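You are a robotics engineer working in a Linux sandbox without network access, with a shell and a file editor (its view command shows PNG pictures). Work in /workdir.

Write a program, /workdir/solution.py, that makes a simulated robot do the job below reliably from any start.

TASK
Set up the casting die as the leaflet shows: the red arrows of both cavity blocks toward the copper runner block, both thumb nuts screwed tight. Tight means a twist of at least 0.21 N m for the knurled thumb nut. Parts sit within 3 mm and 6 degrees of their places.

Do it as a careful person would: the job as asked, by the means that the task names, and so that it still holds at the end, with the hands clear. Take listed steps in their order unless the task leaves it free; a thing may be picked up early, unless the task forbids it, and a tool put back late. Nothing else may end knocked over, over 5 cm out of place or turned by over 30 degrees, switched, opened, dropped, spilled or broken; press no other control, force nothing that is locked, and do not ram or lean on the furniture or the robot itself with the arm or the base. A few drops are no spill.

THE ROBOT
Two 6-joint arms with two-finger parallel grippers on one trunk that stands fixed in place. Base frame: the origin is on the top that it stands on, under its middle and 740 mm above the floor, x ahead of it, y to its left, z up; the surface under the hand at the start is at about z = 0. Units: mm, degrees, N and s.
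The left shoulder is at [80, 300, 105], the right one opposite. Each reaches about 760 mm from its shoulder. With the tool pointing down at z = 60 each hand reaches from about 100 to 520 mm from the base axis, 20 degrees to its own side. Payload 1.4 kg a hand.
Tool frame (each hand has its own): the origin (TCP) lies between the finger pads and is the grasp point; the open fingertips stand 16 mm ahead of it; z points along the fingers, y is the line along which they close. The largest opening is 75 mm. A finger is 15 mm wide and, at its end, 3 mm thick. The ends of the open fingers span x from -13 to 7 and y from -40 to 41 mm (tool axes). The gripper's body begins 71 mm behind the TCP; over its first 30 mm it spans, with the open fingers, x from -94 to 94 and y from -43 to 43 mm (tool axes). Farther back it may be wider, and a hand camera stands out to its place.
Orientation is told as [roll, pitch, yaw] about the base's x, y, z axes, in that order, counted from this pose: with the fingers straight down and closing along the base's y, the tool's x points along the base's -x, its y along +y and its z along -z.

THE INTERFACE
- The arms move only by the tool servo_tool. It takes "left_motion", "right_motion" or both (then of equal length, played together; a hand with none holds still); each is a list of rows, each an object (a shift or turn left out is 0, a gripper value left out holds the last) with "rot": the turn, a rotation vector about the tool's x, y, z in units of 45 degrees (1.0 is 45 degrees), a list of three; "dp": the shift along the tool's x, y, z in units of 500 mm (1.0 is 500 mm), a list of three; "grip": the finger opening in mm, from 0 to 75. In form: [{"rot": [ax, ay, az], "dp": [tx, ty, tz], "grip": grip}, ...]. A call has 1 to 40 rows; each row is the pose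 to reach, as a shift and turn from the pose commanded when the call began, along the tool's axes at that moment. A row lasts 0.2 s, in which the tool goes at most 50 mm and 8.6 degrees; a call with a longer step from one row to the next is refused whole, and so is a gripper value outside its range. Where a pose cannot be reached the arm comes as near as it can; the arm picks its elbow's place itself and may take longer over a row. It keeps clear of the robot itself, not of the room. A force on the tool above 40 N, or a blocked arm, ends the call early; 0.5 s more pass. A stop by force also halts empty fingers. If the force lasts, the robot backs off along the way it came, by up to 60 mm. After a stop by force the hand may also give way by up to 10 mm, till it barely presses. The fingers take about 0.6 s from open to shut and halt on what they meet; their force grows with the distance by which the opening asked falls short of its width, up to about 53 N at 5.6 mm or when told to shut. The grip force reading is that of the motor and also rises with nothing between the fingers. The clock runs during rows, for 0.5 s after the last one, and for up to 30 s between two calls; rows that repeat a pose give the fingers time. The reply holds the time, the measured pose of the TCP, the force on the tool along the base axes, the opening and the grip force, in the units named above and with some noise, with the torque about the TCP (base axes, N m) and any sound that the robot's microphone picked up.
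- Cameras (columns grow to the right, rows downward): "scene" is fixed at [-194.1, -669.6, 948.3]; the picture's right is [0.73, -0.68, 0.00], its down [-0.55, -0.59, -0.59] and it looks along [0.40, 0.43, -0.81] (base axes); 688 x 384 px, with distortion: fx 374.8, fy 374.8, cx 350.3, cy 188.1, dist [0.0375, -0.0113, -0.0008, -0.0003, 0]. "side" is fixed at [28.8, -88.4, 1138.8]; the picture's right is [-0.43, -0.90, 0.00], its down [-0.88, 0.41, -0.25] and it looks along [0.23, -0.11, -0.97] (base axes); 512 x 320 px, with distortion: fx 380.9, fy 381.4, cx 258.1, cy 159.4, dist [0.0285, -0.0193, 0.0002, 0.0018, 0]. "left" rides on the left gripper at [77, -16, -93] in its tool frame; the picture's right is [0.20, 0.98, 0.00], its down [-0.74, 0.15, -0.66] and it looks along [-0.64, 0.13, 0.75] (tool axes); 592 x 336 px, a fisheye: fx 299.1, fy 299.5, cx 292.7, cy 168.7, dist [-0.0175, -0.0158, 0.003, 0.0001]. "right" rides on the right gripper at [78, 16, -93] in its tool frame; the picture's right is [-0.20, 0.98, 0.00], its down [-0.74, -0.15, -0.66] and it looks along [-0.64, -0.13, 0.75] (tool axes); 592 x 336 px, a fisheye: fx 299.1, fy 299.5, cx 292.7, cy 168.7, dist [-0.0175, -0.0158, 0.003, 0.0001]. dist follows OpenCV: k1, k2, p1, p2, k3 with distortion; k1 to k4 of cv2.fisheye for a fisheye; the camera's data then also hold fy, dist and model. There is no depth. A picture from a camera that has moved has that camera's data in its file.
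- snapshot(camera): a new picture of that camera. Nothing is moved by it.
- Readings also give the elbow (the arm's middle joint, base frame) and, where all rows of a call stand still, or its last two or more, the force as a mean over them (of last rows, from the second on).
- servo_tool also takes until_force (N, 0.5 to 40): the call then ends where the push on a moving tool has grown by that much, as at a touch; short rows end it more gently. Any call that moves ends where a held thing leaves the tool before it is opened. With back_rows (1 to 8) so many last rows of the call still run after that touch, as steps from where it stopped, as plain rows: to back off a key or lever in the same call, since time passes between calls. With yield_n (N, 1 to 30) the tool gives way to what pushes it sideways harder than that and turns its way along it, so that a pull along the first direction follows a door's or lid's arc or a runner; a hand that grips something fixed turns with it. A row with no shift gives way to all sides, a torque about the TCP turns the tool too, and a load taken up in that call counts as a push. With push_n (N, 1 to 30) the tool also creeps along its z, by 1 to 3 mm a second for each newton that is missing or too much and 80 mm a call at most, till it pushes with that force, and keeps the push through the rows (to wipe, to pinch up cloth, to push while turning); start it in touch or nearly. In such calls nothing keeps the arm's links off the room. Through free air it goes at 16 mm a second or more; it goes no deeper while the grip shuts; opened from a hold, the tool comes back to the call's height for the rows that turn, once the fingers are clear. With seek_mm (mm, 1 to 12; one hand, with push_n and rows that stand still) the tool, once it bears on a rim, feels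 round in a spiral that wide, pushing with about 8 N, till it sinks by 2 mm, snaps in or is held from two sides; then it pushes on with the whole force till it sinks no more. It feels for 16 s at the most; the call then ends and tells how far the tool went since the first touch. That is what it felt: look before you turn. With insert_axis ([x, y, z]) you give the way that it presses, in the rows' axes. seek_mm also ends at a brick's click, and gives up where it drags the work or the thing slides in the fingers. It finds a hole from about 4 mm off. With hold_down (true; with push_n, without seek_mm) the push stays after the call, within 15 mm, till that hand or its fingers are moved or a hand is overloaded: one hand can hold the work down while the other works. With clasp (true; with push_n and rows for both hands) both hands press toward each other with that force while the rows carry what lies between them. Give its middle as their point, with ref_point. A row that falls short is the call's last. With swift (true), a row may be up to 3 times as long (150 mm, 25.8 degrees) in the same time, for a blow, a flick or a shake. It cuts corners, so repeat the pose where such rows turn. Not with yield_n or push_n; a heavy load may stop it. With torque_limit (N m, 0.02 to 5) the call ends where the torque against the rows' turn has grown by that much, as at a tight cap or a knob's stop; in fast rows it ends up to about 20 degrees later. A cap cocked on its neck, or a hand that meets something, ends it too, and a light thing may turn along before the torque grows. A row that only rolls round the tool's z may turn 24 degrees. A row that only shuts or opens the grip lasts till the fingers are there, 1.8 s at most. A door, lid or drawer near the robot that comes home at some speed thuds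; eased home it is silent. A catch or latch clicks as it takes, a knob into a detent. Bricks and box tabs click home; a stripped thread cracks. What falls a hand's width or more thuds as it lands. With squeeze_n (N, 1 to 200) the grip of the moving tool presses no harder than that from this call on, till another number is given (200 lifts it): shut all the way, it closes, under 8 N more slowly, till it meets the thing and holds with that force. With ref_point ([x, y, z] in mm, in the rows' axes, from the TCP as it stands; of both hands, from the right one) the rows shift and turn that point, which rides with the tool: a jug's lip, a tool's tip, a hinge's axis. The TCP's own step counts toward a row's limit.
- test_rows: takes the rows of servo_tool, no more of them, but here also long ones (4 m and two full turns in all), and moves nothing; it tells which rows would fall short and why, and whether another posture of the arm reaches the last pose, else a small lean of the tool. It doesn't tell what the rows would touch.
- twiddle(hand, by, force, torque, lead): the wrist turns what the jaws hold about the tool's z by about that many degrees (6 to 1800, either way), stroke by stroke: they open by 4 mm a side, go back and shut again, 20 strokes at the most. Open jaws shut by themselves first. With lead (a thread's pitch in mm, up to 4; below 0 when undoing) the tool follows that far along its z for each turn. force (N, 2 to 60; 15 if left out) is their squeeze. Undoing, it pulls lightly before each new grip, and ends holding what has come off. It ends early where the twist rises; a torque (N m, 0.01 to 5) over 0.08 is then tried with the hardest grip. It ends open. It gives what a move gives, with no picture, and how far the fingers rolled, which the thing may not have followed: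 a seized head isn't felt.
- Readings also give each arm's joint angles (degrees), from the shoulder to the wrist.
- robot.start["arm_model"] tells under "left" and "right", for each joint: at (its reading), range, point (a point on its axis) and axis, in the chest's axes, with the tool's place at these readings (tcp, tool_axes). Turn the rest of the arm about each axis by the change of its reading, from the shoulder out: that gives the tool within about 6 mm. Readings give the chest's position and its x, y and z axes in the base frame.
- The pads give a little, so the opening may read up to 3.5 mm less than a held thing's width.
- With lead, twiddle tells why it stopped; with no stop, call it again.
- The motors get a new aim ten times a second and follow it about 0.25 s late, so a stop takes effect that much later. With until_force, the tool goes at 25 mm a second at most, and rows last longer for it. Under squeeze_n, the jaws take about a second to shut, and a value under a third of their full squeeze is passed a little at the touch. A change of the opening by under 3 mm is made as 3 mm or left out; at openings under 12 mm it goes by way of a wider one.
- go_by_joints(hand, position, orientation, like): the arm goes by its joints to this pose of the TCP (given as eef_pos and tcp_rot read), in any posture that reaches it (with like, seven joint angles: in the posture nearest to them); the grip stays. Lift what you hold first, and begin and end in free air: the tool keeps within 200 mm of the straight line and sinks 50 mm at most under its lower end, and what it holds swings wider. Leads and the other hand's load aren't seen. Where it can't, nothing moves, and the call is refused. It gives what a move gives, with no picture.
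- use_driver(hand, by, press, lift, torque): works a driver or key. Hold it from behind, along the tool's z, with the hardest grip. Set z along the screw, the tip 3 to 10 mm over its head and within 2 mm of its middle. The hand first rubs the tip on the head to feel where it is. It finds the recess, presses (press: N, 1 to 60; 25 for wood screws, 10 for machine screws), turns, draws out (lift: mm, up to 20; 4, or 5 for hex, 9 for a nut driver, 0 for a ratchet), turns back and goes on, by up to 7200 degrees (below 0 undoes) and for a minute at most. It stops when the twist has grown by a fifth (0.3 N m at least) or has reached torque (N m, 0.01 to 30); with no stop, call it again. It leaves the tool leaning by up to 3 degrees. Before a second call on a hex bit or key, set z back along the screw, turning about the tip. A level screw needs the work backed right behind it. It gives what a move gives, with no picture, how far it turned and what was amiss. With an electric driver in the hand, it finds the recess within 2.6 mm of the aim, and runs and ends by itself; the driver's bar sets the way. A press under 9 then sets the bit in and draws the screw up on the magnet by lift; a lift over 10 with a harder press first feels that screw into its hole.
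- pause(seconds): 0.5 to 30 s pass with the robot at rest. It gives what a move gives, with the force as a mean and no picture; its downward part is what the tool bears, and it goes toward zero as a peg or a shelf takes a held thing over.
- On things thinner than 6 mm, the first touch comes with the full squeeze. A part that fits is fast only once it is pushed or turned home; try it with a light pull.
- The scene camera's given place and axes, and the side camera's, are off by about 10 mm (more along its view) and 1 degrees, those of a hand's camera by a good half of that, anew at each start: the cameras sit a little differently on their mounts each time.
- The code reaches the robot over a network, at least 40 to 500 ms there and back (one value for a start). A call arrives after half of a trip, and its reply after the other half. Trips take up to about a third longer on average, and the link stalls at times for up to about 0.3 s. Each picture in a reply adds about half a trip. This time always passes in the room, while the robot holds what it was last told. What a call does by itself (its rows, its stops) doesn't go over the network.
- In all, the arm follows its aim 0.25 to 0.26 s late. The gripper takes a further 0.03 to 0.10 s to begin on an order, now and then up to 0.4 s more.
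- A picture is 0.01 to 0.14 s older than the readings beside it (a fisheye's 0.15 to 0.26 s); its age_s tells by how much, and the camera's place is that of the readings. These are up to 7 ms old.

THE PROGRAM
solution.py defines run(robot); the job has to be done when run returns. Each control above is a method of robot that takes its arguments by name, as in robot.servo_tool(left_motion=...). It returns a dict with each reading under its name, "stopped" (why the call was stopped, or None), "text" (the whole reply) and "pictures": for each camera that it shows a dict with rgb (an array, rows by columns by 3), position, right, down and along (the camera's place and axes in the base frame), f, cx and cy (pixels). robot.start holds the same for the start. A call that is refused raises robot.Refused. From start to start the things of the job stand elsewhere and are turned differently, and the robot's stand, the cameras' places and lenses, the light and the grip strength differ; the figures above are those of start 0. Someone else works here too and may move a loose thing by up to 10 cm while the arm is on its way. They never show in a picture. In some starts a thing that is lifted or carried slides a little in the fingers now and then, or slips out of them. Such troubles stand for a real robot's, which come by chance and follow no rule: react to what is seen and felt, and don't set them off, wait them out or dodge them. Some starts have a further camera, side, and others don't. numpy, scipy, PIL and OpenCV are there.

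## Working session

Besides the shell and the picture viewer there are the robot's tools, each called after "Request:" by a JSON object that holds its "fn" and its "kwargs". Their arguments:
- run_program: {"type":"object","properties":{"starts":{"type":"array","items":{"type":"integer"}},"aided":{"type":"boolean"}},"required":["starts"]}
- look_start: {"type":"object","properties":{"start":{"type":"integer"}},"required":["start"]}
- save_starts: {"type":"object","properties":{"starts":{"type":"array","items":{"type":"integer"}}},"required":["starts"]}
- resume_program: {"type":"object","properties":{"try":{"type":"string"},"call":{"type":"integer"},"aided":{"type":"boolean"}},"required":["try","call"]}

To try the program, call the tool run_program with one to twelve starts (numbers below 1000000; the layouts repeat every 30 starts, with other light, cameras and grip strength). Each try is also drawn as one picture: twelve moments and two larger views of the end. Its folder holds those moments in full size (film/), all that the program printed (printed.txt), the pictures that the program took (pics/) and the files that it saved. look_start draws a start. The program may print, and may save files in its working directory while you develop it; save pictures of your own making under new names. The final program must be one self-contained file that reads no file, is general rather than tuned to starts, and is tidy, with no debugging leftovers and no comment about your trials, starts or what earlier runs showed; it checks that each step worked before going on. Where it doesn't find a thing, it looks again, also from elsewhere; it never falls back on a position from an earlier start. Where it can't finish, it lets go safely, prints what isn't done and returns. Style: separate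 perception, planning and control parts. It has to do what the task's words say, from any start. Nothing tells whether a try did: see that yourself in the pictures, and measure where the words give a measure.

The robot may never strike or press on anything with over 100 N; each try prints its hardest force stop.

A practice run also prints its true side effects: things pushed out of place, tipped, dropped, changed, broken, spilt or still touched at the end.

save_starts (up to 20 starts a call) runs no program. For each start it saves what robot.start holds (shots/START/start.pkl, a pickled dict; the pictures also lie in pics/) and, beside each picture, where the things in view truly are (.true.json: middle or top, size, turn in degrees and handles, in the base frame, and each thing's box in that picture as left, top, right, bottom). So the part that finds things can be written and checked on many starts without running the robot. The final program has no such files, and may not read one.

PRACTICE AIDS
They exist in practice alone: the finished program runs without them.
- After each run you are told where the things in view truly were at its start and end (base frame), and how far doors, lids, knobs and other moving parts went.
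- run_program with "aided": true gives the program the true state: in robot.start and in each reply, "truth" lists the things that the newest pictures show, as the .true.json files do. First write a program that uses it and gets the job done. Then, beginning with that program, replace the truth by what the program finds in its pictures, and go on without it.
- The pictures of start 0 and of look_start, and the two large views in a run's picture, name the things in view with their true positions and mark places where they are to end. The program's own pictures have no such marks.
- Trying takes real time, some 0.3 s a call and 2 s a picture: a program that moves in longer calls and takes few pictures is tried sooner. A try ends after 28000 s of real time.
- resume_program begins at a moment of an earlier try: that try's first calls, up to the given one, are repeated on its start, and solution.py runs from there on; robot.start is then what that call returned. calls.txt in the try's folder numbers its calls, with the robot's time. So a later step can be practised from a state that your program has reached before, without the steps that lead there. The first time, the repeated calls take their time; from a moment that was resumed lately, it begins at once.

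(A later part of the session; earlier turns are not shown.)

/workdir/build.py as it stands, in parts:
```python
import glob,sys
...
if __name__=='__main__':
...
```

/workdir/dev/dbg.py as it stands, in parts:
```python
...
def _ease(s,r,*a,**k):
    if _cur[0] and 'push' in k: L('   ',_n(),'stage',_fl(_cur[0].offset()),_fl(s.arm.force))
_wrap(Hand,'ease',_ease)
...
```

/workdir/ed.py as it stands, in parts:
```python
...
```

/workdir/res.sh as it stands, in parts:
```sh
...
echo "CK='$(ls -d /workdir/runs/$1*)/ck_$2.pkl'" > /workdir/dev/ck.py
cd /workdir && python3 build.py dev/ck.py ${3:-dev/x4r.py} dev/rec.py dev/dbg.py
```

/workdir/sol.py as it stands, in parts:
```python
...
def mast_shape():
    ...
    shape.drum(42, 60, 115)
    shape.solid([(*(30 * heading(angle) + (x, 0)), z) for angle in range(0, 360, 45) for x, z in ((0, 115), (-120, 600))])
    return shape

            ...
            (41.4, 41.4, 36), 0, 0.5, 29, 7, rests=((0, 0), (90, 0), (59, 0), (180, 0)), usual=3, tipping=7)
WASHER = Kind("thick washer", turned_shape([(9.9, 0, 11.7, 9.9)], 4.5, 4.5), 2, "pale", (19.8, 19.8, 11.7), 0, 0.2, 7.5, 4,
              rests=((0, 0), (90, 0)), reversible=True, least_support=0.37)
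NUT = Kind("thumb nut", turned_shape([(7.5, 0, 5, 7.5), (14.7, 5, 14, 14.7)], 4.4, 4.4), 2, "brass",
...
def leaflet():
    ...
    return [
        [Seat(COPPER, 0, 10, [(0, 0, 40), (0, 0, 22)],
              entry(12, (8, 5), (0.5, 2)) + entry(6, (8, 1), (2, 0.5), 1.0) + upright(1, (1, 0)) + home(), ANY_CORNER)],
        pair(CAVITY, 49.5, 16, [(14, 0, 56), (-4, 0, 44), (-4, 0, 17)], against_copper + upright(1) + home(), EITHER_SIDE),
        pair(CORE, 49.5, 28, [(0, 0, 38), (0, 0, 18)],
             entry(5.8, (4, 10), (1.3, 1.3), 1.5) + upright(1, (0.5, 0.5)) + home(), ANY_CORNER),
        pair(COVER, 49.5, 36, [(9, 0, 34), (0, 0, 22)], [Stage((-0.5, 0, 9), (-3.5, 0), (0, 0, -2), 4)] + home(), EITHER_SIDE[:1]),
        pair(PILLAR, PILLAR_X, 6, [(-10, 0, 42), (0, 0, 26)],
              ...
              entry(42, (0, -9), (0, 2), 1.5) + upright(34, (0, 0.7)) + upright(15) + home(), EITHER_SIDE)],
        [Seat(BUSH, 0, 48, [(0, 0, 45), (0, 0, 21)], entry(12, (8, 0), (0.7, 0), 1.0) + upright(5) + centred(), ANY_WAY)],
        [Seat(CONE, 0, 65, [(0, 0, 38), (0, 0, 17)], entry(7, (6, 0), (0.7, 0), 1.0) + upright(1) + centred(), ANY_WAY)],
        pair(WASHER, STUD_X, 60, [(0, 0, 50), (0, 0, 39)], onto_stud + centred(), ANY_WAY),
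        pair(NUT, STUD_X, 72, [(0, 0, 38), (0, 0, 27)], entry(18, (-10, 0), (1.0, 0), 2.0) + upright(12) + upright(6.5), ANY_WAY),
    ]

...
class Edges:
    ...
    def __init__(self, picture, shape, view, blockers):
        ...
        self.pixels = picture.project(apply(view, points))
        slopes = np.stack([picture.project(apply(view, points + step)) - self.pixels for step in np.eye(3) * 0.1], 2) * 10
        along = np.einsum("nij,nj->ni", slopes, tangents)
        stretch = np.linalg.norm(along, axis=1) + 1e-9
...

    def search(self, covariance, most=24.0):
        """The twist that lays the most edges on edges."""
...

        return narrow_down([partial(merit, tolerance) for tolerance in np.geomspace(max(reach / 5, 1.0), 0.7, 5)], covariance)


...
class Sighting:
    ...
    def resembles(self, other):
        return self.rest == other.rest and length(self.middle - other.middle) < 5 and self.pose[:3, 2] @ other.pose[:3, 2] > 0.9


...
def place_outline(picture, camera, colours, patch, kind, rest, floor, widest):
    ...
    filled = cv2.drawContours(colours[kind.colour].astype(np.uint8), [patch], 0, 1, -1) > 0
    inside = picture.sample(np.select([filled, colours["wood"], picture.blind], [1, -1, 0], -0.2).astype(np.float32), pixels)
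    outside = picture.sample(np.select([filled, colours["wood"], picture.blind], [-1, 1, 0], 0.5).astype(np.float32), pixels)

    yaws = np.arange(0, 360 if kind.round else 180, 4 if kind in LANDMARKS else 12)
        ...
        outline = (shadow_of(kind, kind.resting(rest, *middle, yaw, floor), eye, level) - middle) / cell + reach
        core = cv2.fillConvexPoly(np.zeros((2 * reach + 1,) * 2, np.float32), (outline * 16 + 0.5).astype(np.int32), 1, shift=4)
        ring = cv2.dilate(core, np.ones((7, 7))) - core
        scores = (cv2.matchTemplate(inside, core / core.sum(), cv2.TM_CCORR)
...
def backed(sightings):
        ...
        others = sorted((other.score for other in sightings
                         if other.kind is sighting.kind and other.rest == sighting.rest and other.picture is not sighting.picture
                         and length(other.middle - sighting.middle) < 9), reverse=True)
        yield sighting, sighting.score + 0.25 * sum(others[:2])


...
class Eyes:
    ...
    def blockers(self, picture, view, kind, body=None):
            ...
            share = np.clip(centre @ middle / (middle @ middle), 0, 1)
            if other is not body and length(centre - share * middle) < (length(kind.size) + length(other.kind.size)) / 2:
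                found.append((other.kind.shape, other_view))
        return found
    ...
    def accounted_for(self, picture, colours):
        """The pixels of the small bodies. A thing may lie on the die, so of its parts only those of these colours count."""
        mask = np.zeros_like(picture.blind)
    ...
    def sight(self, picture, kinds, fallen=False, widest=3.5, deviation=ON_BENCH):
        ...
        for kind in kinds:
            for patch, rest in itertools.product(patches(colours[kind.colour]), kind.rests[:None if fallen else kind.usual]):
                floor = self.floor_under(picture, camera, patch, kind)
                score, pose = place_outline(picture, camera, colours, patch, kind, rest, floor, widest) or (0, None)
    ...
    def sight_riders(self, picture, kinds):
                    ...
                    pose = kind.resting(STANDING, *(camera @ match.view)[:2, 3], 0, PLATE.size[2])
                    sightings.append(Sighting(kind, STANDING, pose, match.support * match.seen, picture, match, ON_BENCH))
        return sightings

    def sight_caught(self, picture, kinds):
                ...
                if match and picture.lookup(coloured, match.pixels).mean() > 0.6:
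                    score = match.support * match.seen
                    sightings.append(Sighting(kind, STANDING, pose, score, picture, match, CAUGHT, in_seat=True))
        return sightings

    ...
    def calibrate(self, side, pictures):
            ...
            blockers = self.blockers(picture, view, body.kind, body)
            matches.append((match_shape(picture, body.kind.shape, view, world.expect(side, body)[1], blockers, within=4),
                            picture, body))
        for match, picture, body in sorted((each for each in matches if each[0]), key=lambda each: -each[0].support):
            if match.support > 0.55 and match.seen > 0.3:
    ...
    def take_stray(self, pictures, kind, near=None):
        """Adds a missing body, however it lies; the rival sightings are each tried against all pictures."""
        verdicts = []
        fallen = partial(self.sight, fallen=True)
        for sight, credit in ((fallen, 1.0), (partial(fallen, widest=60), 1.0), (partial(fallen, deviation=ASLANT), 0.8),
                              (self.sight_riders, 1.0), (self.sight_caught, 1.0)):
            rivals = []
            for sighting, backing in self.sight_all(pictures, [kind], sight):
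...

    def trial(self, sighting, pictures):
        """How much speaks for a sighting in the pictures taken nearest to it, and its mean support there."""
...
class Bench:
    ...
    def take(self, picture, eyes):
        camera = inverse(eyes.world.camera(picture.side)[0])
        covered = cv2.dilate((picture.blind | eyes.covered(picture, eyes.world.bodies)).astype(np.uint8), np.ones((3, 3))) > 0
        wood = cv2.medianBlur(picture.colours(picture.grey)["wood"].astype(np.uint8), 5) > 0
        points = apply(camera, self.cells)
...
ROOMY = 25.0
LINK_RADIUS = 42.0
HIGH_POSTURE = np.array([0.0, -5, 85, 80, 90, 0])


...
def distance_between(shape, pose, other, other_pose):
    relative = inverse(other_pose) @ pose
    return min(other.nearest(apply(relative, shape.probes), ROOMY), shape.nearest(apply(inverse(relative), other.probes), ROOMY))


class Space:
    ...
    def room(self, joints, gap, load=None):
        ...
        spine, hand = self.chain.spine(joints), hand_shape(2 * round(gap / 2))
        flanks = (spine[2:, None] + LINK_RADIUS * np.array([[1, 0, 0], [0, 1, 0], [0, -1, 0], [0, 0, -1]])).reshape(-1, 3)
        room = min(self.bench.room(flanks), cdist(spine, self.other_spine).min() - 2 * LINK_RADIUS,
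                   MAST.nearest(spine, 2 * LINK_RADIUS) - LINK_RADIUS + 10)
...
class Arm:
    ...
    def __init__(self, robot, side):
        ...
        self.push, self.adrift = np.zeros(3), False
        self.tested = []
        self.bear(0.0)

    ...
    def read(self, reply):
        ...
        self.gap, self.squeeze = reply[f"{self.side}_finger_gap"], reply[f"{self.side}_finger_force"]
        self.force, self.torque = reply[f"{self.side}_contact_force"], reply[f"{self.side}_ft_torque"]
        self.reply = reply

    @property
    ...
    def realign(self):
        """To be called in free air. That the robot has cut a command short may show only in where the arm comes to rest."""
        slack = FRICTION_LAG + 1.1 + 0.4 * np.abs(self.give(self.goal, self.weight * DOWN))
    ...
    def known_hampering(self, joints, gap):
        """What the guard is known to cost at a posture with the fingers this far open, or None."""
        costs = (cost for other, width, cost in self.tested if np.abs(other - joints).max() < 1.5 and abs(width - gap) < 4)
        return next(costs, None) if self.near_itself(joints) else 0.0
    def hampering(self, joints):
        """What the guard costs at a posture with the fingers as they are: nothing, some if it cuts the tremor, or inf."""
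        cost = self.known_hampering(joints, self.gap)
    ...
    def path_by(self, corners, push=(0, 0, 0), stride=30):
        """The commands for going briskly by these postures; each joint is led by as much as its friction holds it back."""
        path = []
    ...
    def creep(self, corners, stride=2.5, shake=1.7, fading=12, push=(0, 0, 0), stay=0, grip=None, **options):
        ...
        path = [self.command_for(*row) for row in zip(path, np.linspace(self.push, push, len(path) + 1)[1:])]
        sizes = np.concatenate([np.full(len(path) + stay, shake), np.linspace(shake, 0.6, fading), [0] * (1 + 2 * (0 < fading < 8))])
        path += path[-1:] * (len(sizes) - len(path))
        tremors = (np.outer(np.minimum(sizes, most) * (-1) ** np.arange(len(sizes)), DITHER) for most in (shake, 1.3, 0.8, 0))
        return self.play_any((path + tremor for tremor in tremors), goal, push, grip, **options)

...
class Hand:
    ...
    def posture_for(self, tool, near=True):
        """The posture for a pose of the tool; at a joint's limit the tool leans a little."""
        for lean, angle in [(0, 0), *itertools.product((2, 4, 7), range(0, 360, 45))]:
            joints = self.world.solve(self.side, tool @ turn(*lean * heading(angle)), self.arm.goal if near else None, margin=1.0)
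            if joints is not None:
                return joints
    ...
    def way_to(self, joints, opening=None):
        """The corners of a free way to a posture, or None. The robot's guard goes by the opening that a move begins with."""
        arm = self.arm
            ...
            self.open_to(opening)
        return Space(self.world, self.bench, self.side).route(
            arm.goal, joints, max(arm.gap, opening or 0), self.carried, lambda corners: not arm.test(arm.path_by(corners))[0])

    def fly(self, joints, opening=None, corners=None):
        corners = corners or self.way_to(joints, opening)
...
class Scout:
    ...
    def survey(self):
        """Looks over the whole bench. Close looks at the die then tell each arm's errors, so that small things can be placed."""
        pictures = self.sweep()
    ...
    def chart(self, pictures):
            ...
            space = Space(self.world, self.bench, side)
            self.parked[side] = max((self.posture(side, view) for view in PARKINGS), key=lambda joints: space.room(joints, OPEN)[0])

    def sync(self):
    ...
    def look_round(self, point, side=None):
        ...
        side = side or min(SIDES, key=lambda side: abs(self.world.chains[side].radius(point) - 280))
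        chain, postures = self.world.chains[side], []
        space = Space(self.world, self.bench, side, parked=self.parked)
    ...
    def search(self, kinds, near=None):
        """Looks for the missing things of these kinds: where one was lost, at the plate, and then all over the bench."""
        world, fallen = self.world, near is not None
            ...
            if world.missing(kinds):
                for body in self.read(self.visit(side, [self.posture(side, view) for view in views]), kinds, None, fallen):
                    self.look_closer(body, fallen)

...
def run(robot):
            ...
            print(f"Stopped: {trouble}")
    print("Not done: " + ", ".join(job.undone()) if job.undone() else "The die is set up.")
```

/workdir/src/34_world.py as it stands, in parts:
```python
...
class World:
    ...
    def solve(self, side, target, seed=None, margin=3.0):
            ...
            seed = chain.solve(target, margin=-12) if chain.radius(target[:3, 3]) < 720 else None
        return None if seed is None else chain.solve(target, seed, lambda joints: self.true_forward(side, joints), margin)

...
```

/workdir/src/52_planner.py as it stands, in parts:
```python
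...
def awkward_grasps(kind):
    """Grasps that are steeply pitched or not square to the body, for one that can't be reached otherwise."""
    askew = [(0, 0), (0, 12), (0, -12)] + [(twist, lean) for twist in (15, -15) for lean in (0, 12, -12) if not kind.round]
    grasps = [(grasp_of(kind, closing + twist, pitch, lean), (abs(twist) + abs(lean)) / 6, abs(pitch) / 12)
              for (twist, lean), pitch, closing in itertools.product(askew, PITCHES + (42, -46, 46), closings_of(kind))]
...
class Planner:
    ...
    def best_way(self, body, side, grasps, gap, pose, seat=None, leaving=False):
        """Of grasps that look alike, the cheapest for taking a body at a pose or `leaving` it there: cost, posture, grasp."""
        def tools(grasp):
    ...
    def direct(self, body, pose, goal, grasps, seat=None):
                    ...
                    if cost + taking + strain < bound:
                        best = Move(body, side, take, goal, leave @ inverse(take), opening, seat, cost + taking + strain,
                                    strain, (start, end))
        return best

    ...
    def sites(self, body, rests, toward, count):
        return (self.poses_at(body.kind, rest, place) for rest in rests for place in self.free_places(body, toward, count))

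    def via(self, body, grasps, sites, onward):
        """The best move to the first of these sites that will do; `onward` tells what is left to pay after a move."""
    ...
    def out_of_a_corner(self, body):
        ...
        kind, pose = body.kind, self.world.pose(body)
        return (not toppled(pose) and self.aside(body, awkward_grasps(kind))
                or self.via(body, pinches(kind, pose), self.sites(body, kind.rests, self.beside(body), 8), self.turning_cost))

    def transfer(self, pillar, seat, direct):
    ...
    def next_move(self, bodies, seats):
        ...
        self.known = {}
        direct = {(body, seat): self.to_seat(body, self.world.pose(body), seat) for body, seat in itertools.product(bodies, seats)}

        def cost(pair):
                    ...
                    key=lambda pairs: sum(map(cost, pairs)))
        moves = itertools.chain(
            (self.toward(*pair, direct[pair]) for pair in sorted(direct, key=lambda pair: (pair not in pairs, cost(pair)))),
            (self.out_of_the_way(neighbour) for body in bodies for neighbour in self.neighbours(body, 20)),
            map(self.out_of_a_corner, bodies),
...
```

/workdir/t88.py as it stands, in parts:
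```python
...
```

```bash
cd /workdir && cp -r src src_049pre && cat > e7.py <<'E'
from ed import *
sub('22','''    shape.solid([(*(30 * heading(angle) + (x, 0)), z) for angle in range(0, 360, 45) for x, z in ((0, 115), (-120, 600))])''',
'''    shape.solid([(*(30 * heading(angle) + (x, 0)), z)
                 for angle in range(0, 360, 45) for x, z in ((0, 115), (-120, 600))])''')
sub('24','''(19.8, 19.8, 11.7), 0, 0.2, 7.5, 4,
              rests=((0, 0), (90, 0)), reversible''','''
              (19.8, 19.8, 11.7), 0, 0.2, 7.5, 4, rests=((0, 0), (90, 0)), reversible''')
sub('24','''"pale", \n''','''"pale",\n''')
sub('26','''(-4, 0, 17)], against_copper''','''(-4, 0, 17)],
             against_copper''')
sub('26','''(0, 0, 22)], [Stage((-0.5''','''(0, 0, 22)],
             [Stage((-0.5''')
sub('26','''(0, 0, 21)], entry(''','''(0, 0, 21)],
              entry(''')
sub('26','''(0, 0, 17)], entry(7''','''(0, 0, 17)],
              entry(7''')
sub('26','''(0, 0, 27)], entry(''','''(0, 0, 27)],
             entry(''')
sub('32','''        slopes = np.stack([picture.project(apply(view, points + step)) - self.pixels for step in np.eye(3) * 0.1], 2) * 10
''','''        moved = [picture.project(apply(view, points + step)) for step in np.eye(3) * 0.1]
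        slopes = (np.stack(moved, axis=2) - self.pixels[..., None]) * 10
''')
sub('32','''        return narrow_down([partial(merit, tolerance) for tolerance in np.geomspace(max(reach / 5, 1.0), 0.7, 5)], covariance)
''','''        tolerances = np.geomspace(max(reach / 5, 1.0), 0.7, 5)
        return narrow_down([partial(merit, tolerance) for tolerance in tolerances], covariance)
''')
sub('34','''chain.solve(target, seed, lambda joints: self.true_forward(side, joints), margin)''','''chain.solve(target, seed, partial(self.true_forward, side), margin)''')
sub('36','''        return self.rest == other.rest and length(self.middle - other.middle) < 5 and self.pose[:3, 2] @ other.pose[:3, 2] > 0.9
''','''        return (self.rest == other.rest and length(self.middle - other.middle) < 5
                and self.pose[:3, 2] @ other.pose[:3, 2] > 0.9)
''')
sub('36','''    inside = picture.sample(np.select([filled, colours["wood"], picture.blind], [1, -1, 0], -0.2).astype(np.float32), pixels)
    outside = picture.sample(np.select([filled, colours["wood"], picture.blind], [-1, 1, 0], 0.5).astype(np.float32), pixels)
''','''    cases = [filled, colours["wood"], picture.blind]
    inside = picture.sample(np.select(cases, [1, -1, 0], -0.2).astype(np.float32), pixels)
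    outside = picture.sample(np.select(cases, [-1, 1, 0], 0.5).astype(np.float32), pixels)
''')
sub('36','''        core = cv2.fillConvexPoly(np.zeros((2 * reach + 1,) * 2, np.float32), (outline * 16 + 0.5).astype(np.int32), 1, shift=4)
''','''        core = np.zeros((2 * reach + 1,) * 2, np.float32)
        cv2.fillConvexPoly(core, (outline * 16 + 0.5).astype(np.int32), 1, shift=4)
''')
sub('38','''                         if other.kind is sighting.kind and other.rest == sighting.rest and other.picture is not sighting.picture
                         and length(other.middle - sighting.middle) < 9), reverse=True)
''','''                         if other.kind is sighting.kind and other.rest == sighting.rest
                         and other.picture is not sighting.picture and length(other.middle - sighting.middle) < 9),
                        reverse=True)
''')
sub('38','''            if other is not body and length(centre - share * middle) < (length(kind.size) + length(other.kind.size)) / 2:
''','''            reach = (length(kind.size) + length(other.kind.size)) / 2
            if other is not body and length(centre - share * middle) < reach:
''')
sub('38','''"""The pixels of the small bodies. A thing may lie on the die, so of its parts only those of these colours count."""''',
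'''"""The pixels of the small bodies. Things may lie on the die, so its parts count only in these colours."""''')
sub('38','''            for patch, rest in itertools.product(patches(colours[kind.colour]), kind.rests[:None if fallen else kind.usual]):
''','''            rests = kind.rests if fallen else kind.rests[:kind.usual]
            for patch, rest in itertools.product(patches(colours[kind.colour]), rests):
''')
sub('38','''                    sightings.append(Sighting(kind, STANDING, pose, match.support * match.seen, picture, match, ON_BENCH))
''','''                    score = match.support * match.seen
                    sightings.append(Sighting(kind, STANDING, pose, score, picture, match, ON_BENCH))
''')
sub('38','''            matches.append((match_shape(picture, body.kind.shape, view, world.expect(side, body)[1], blockers, within=4),
                            picture, body))
''','''            match = match_shape(picture, body.kind.shape, view, world.expect(side, body)[1], blockers, within=4)
            matches.append((match, picture, body))
''')
between('38','''        verdicts = []
        fallen = partial''','''    def trial(''','''        verdicts, fallen = [], partial(self.sight, fallen=True)
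        for sight, credit in ((fallen, 1.0), (partial(fallen, widest=60), 1.0), (partial(fallen, deviation=ASLANT), 0.8),
                              (self.sight_riders, 1.0), (self.sight_caught, 1.0)):
            for rival, backing in self.rivals(pictures, kind, sight, near):
                evidence, support = self.trial(rival, pictures)
                margin = 0.01 if backing > kind.least_support + 0.02 else 0.08
                if evidence > 12 and support > kind.least_support + margin:
                    verdicts.append((evidence * credit, rival))
        return self.adopt(max(verdicts, key=lambda verdict: verdict[0])[1]) if verdicts else None

    def rivals(self, pictures, kind, sight, near):
        """The best sightings that differ from each other, with their backing."""
        rivals = []
        for sighting, backing in self.sight_all(pictures, [kind], sight):
            close = near is None or length((sighting.middle - near)[:2]) < 150
            if close and sighting.score > 0.12 and not any(sighting.resembles(rival) for rival, _ in rivals):
                rivals.append((sighting, backing))
        return rivals[:12]

''')
sub('38','''        for sight, credit in ((fallen, 1.0), (partial(fallen, widest=60), 1.0), (partial(fallen, deviation=ASLANT), 0.8),
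                              (self.sight_riders, 1.0), (self.sight_caught, 1.0)):
''','''        ways = ((fallen, 1.0), (partial(fallen, widest=60), 1.0), (partial(fallen, deviation=ASLANT), 0.8),
                (self.sight_riders, 1.0), (self.sight_caught, 1.0))
        for sight, credit in ways:
''')
sub('39','''        covered = cv2.dilate((picture.blind | eyes.covered(picture, eyes.world.bodies)).astype(np.uint8), np.ones((3, 3))) > 0
''','''        covered = picture.blind | eyes.covered(picture, eyes.world.bodies)
        covered = cv2.dilate(covered.astype(np.uint8), np.ones((3, 3))) > 0
''')
sub('50','''ROOMY), shape.nearest(apply(inverse(relative)''','''ROOMY),
               shape.nearest(apply(inverse(relative)''')
sub('50','''        flanks = (spine[2:, None] + LINK_RADIUS * np.array([[1, 0, 0], [0, 1, 0], [0, -1, 0], [0, 0, -1]])).reshape(-1, 3)
''','''        flanks = (spine[2:, None] + LINK_FLANKS).reshape(-1, 3)
''')
sub('50','''LINK_RADIUS = 42.0
''','''LINK_RADIUS = 42.0
LINK_FLANKS = LINK_RADIUS * np.array([[1, 0, 0], [0, 1, 0], [0, -1, 0], [0, 0, -1]])
''')
sub('52','''    askew = [(0, 0), (0, 12), (0, -12)] + [(twist, lean) for twist in (15, -15) for lean in (0, 12, -12) if not kind.round]
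''','''    askew = itertools.product((0,) if kind.round else (0, 15, -15), (0, 12, -12))
''')
sub('52','''"""Of grasps that look alike, the cheapest for taking a body at a pose or `leaving` it there: cost, posture, grasp."""''',
'''"""Of like grasps, the cheapest for taking a body at a pose or `leaving` it there: cost, posture and grasp."""''')
sub('52','''                        best = Move(body, side, take, goal, leave @ inverse(take), opening, seat, cost + taking + strain,
                                    strain, (start, end))
''','''                        best = Move(body, side, take, goal, leave @ inverse(take), opening, seat,
                                    cost + taking + strain, strain, (start, end))
''')
sub('52','''        return (self.poses_at(body.kind, rest, place) for rest in rests for place in self.free_places(body, toward, count))
''','''        return (self.poses_at(body.kind, rest, place)
                for rest in rests for place in self.free_places(body, toward, count))
''')
sub('52','''        return (not toppled(pose) and self.aside(body, awkward_grasps(kind))
                or self.via(body, pinches(kind, pose), self.sites(body, kind.rests, self.beside(body), 8), self.turning_cost))
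''','''        sites = self.sites(body, kind.rests, self.beside(body), 8)
        return (not toppled(pose) and self.aside(body, awkward_grasps(kind))
                or self.via(body, pinches(kind, pose), sites, self.turning_cost))
''')
sub('52','''self.world.pose(body), seat) for body, seat in itertools.product(bodies, seats)}''','''self.world.pose(body), seat)
                  for body, seat in itertools.product(bodies, seats)}''')
sub('52','''        moves = itertools.chain(
            (self.toward(*pair, direct[pair]) for pair in sorted(direct, key=lambda pair: (pair not in pairs, cost(pair)))),
''','''        ranked = sorted(direct, key=lambda pair: (pair not in pairs, cost(pair)))
        moves = itertools.chain(
            (self.toward(*pair, direct[pair]) for pair in ranked),
''')
sub('60','''"""To be called in free air. That the robot has cut a command short may show only in where the arm comes to rest."""''',
'''"""To be called in free air. That a command was cut short may show only in where the arm comes to rest."""''')
sub('60','''self.tested if np.abs(other - joints)''','''self.tested
                 if np.abs(other - joints)''')
sub('60','''"""What the guard costs at a posture with the fingers as they are: nothing, some if it cuts the tremor, or inf."""''',
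'''"""What the guard costs at a posture with the fingers as they are: 0, some if it cuts the tremor, or inf."""''')
sub('60','''"""The commands for going briskly by these postures; each joint is led by as much as its friction holds it back."""''',
'''"""The commands for going briskly by these postures; each joint is led by as much as friction holds it."""''')
sub('60','''        sizes = np.concatenate([np.full(len(path) + stay, shake), np.linspace(shake, 0.6, fading), [0] * (1 + 2 * (0 < fading < 8))])
''','''        still = np.zeros(3 if 0 < fading < 8 else 1)
        sizes = np.concatenate([np.full(len(path) + stay, shake), np.linspace(shake, 0.6, fading), still])
''')
sub('60','''        tremors = (np.outer(np.minimum(sizes, most) * (-1) ** np.arange(len(sizes)), DITHER) for most in (shake, 1.3, 0.8, 0))
''','''        signs = (-1) ** np.arange(len(sizes))
        tremors = (np.outer(np.minimum(sizes, most) * signs, DITHER) for most in (shake, 1.3, 0.8, 0))
''')
sub('60','''        self.force, self.torque = reply[f"{self.side}_contact_force"], reply[f"{self.side}_ft_torque"]
        self.reply = reply
''','''        self.torque, self.reply = reply[f"{self.side}_ft_torque"], reply
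''')
sub('dev/dbg.py','s.arm.force',"s.arm.reply[s.side+'_contact_force']")
sub('62','''        for lean, angle in [(0, 0), *itertools.product((2, 4, 7), range(0, 360, 45))]:
            joints = self.world.solve(self.side, tool @ turn(*lean * heading(angle)), self.arm.goal if near else None, margin=1.0)
''','''        seed = self.arm.goal if near else None
        for lean, angle in [(0, 0), *itertools.product((2, 4, 7), range(0, 360, 45))]:
            joints = self.world.solve(self.side, tool @ turn(*lean * heading(angle)), seed, margin=1.0)
''')
sub('62','''"""The corners of a free way to a posture, or None. The robot's guard goes by the opening that a move begins with."""''',
'''"""The corners of a free way to a posture, or None. The robot's guard goes by the opening at a move's start."""''')
sub('62','''        return Space(self.world, self.bench, self.side).route(
            arm.goal, joints, max(arm.gap, opening or 0), self.carried, lambda corners: not arm.test(arm.path_by(corners))[0])
''','''        return Space(self.world, self.bench, self.side).route(
            arm.goal, joints, max(arm.gap, opening or 0), self.carried,
            passes=lambda corners: not arm.test(arm.path_by(corners))[0])
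''')
sub('68','''"""Looks over the whole bench. Close looks at the die then tell each arm's errors, so that small things can be placed."""''',
'''"""Looks over the whole bench. Close looks at the die tell each arm's errors; then small things are placed."""''')
sub('68','''            self.parked[side] = max((self.posture(side, view) for view in PARKINGS), key=lambda joints: space.room(joints, OPEN)[0])
''','''            postures = (self.posture(side, view) for view in PARKINGS)
            self.parked[side] = max(postures, key=lambda joints: space.room(joints, OPEN)[0])
''')
between('68','''        chain, postures = self.world.chains[side], []''','''    def search(''','''        chain, space = self.world.chains[side], Space(self.world, self.bench, side, parked=self.parked)

        def posture(roll):
            for back, height, share, pitch in itertools.product((0, 70, 150), (115, 150), (1, 0.4), (0, -20)):
                radius = max(chain.radius(point) - back, 190)
                joints = chain.solve(chain.polar(chain.bearing(point), radius, height, roll * share, pitch))
                if joints is not None and min(space.room(joints, OPEN)) > 15:
                    return joints
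            return None

        return self.visit(side, [posture(roll) for roll in (-75, 0, 75)])

''')
sub('68','''"""Looks for the missing things of these kinds: where one was lost, at the plate, and then all over the bench."""''',
'''"""Looks for the missing things of these kinds: where one was lost, at the plate, then all over the bench."""''')
sub('68','''                for body in self.read(self.visit(side, [self.posture(side, view) for view in views]), kinds, None, fallen):
''','''                pictures = self.visit(side, [self.posture(side, view) for view in views])
                for body in self.read(pictures, kinds, None, fallen):
''')
E
python3 e7.py && python3 build.py && python3 lint.py | grep -v foreign | head; awk 'length>120 {print FILENAME":"FNR": "$0}' src/*.py; grep -n "def true_forward" -A3 src/34_world.py; grep -n "def solve" -A12 src/20_chain.py; sed -n '/^def awkward/,/^$/p' src/52_planner.py
```

```text
undefined set()
unused {'run'}
attrs never read set()
long 0 lines 3153
148:    def true_forward(self, side, joints, lag=0.0):
149-        """The tool's true pose at these readings, and the twists of the joints."""
150-        return self.tool_at(side, joints, lag)[:2]
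151-
67:    def solve(self, target, seed=None, forward=None, margin=4.0):
68-        """The joint angles that bring the tool to `target`, or None."""
69-        joints = self.guess(target) if seed is None else np.array(seed, float)
70-        weights = np.array([1, 1, 1, 3, 3, 3.0])
71-        for _ in range(25):
72-            pose, twists = (forward or self.forward)(joints)
73-            error = to_twist(inverse(pose) @ target) * weights
74-            if np.abs(error).max() < 0.01:
75-                return joints if self.slack(joints) > margin else None
76-            jacobian = adjoint(inverse(pose)) @ twists * weights[:, None]
77-            step = np.linalg.solve(jacobian.T @ jacobian + 0.002 * np.eye(6), jacobian.T @ error)
78-            joints = joints + step * min(1.0, 30 / np.abs(step).max())
79-        return None
def awkward_grasps(kind):
    """Grasps that are steeply pitched or not square to the body, for one that can't be reached otherwise."""
    askew = itertools.product((0,) if kind.round else (0, 15, -15), (0, 12, -12))
    grasps = [(grasp_of(kind, closing + twist, pitch, lean), (abs(twist) + abs(lean)) / 6, abs(pitch) / 12)
              for (twist, lean), pitch, closing in itertools.product(askew, PITCHES + (42, -46, 46), closings_of(kind))]
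    return [each for each in grasps if width_across(kind, each[0]) < OPEN - 5]
```

```bash
cd /workdir && python3 - <<'E'
from ed import *
sub('70','''    print("Not done: " + ", ".join(job.undone()) if job.undone() else "The die is set up.")
''','''    if job.undone():
        print("Not done: " + ", ".join(job.undone()))
    else:
        twists = " and ".join(f"{screwing.twist:.2f}" for screwing in job.nuts.values())
        print(f"The die is set up; the nuts took {twists} N m.")
''')
E
export OMP_NUM_THREADS=1; python3 build.py dev/rec.py dev/dbg.py && python3 -c "import solution" && rm -rf src_048pre src_049pre && cp -r src src_049 && timeout 300 python3 t88.py 048_start163:r1855:1864 048_start151:r952:970 048_start155:r2075:2082 048_start150:r1243:1250
```

```text
048_start163:r1855:1864 [('thick washer', array([269.1, 208.5,  65.9]), 0)]
048_start151:r952:970 [('guide pillar', array([ 208.5, -284.5,    5. ]), 90)]
048_start155:r2075:2082 [('thumb nut', array([281.8, -16.9,   7. ]), 180)]
048_start150:r1243:1250 [('slot core', array([ 277.2, -109.5,   43.6]), 15)]
```

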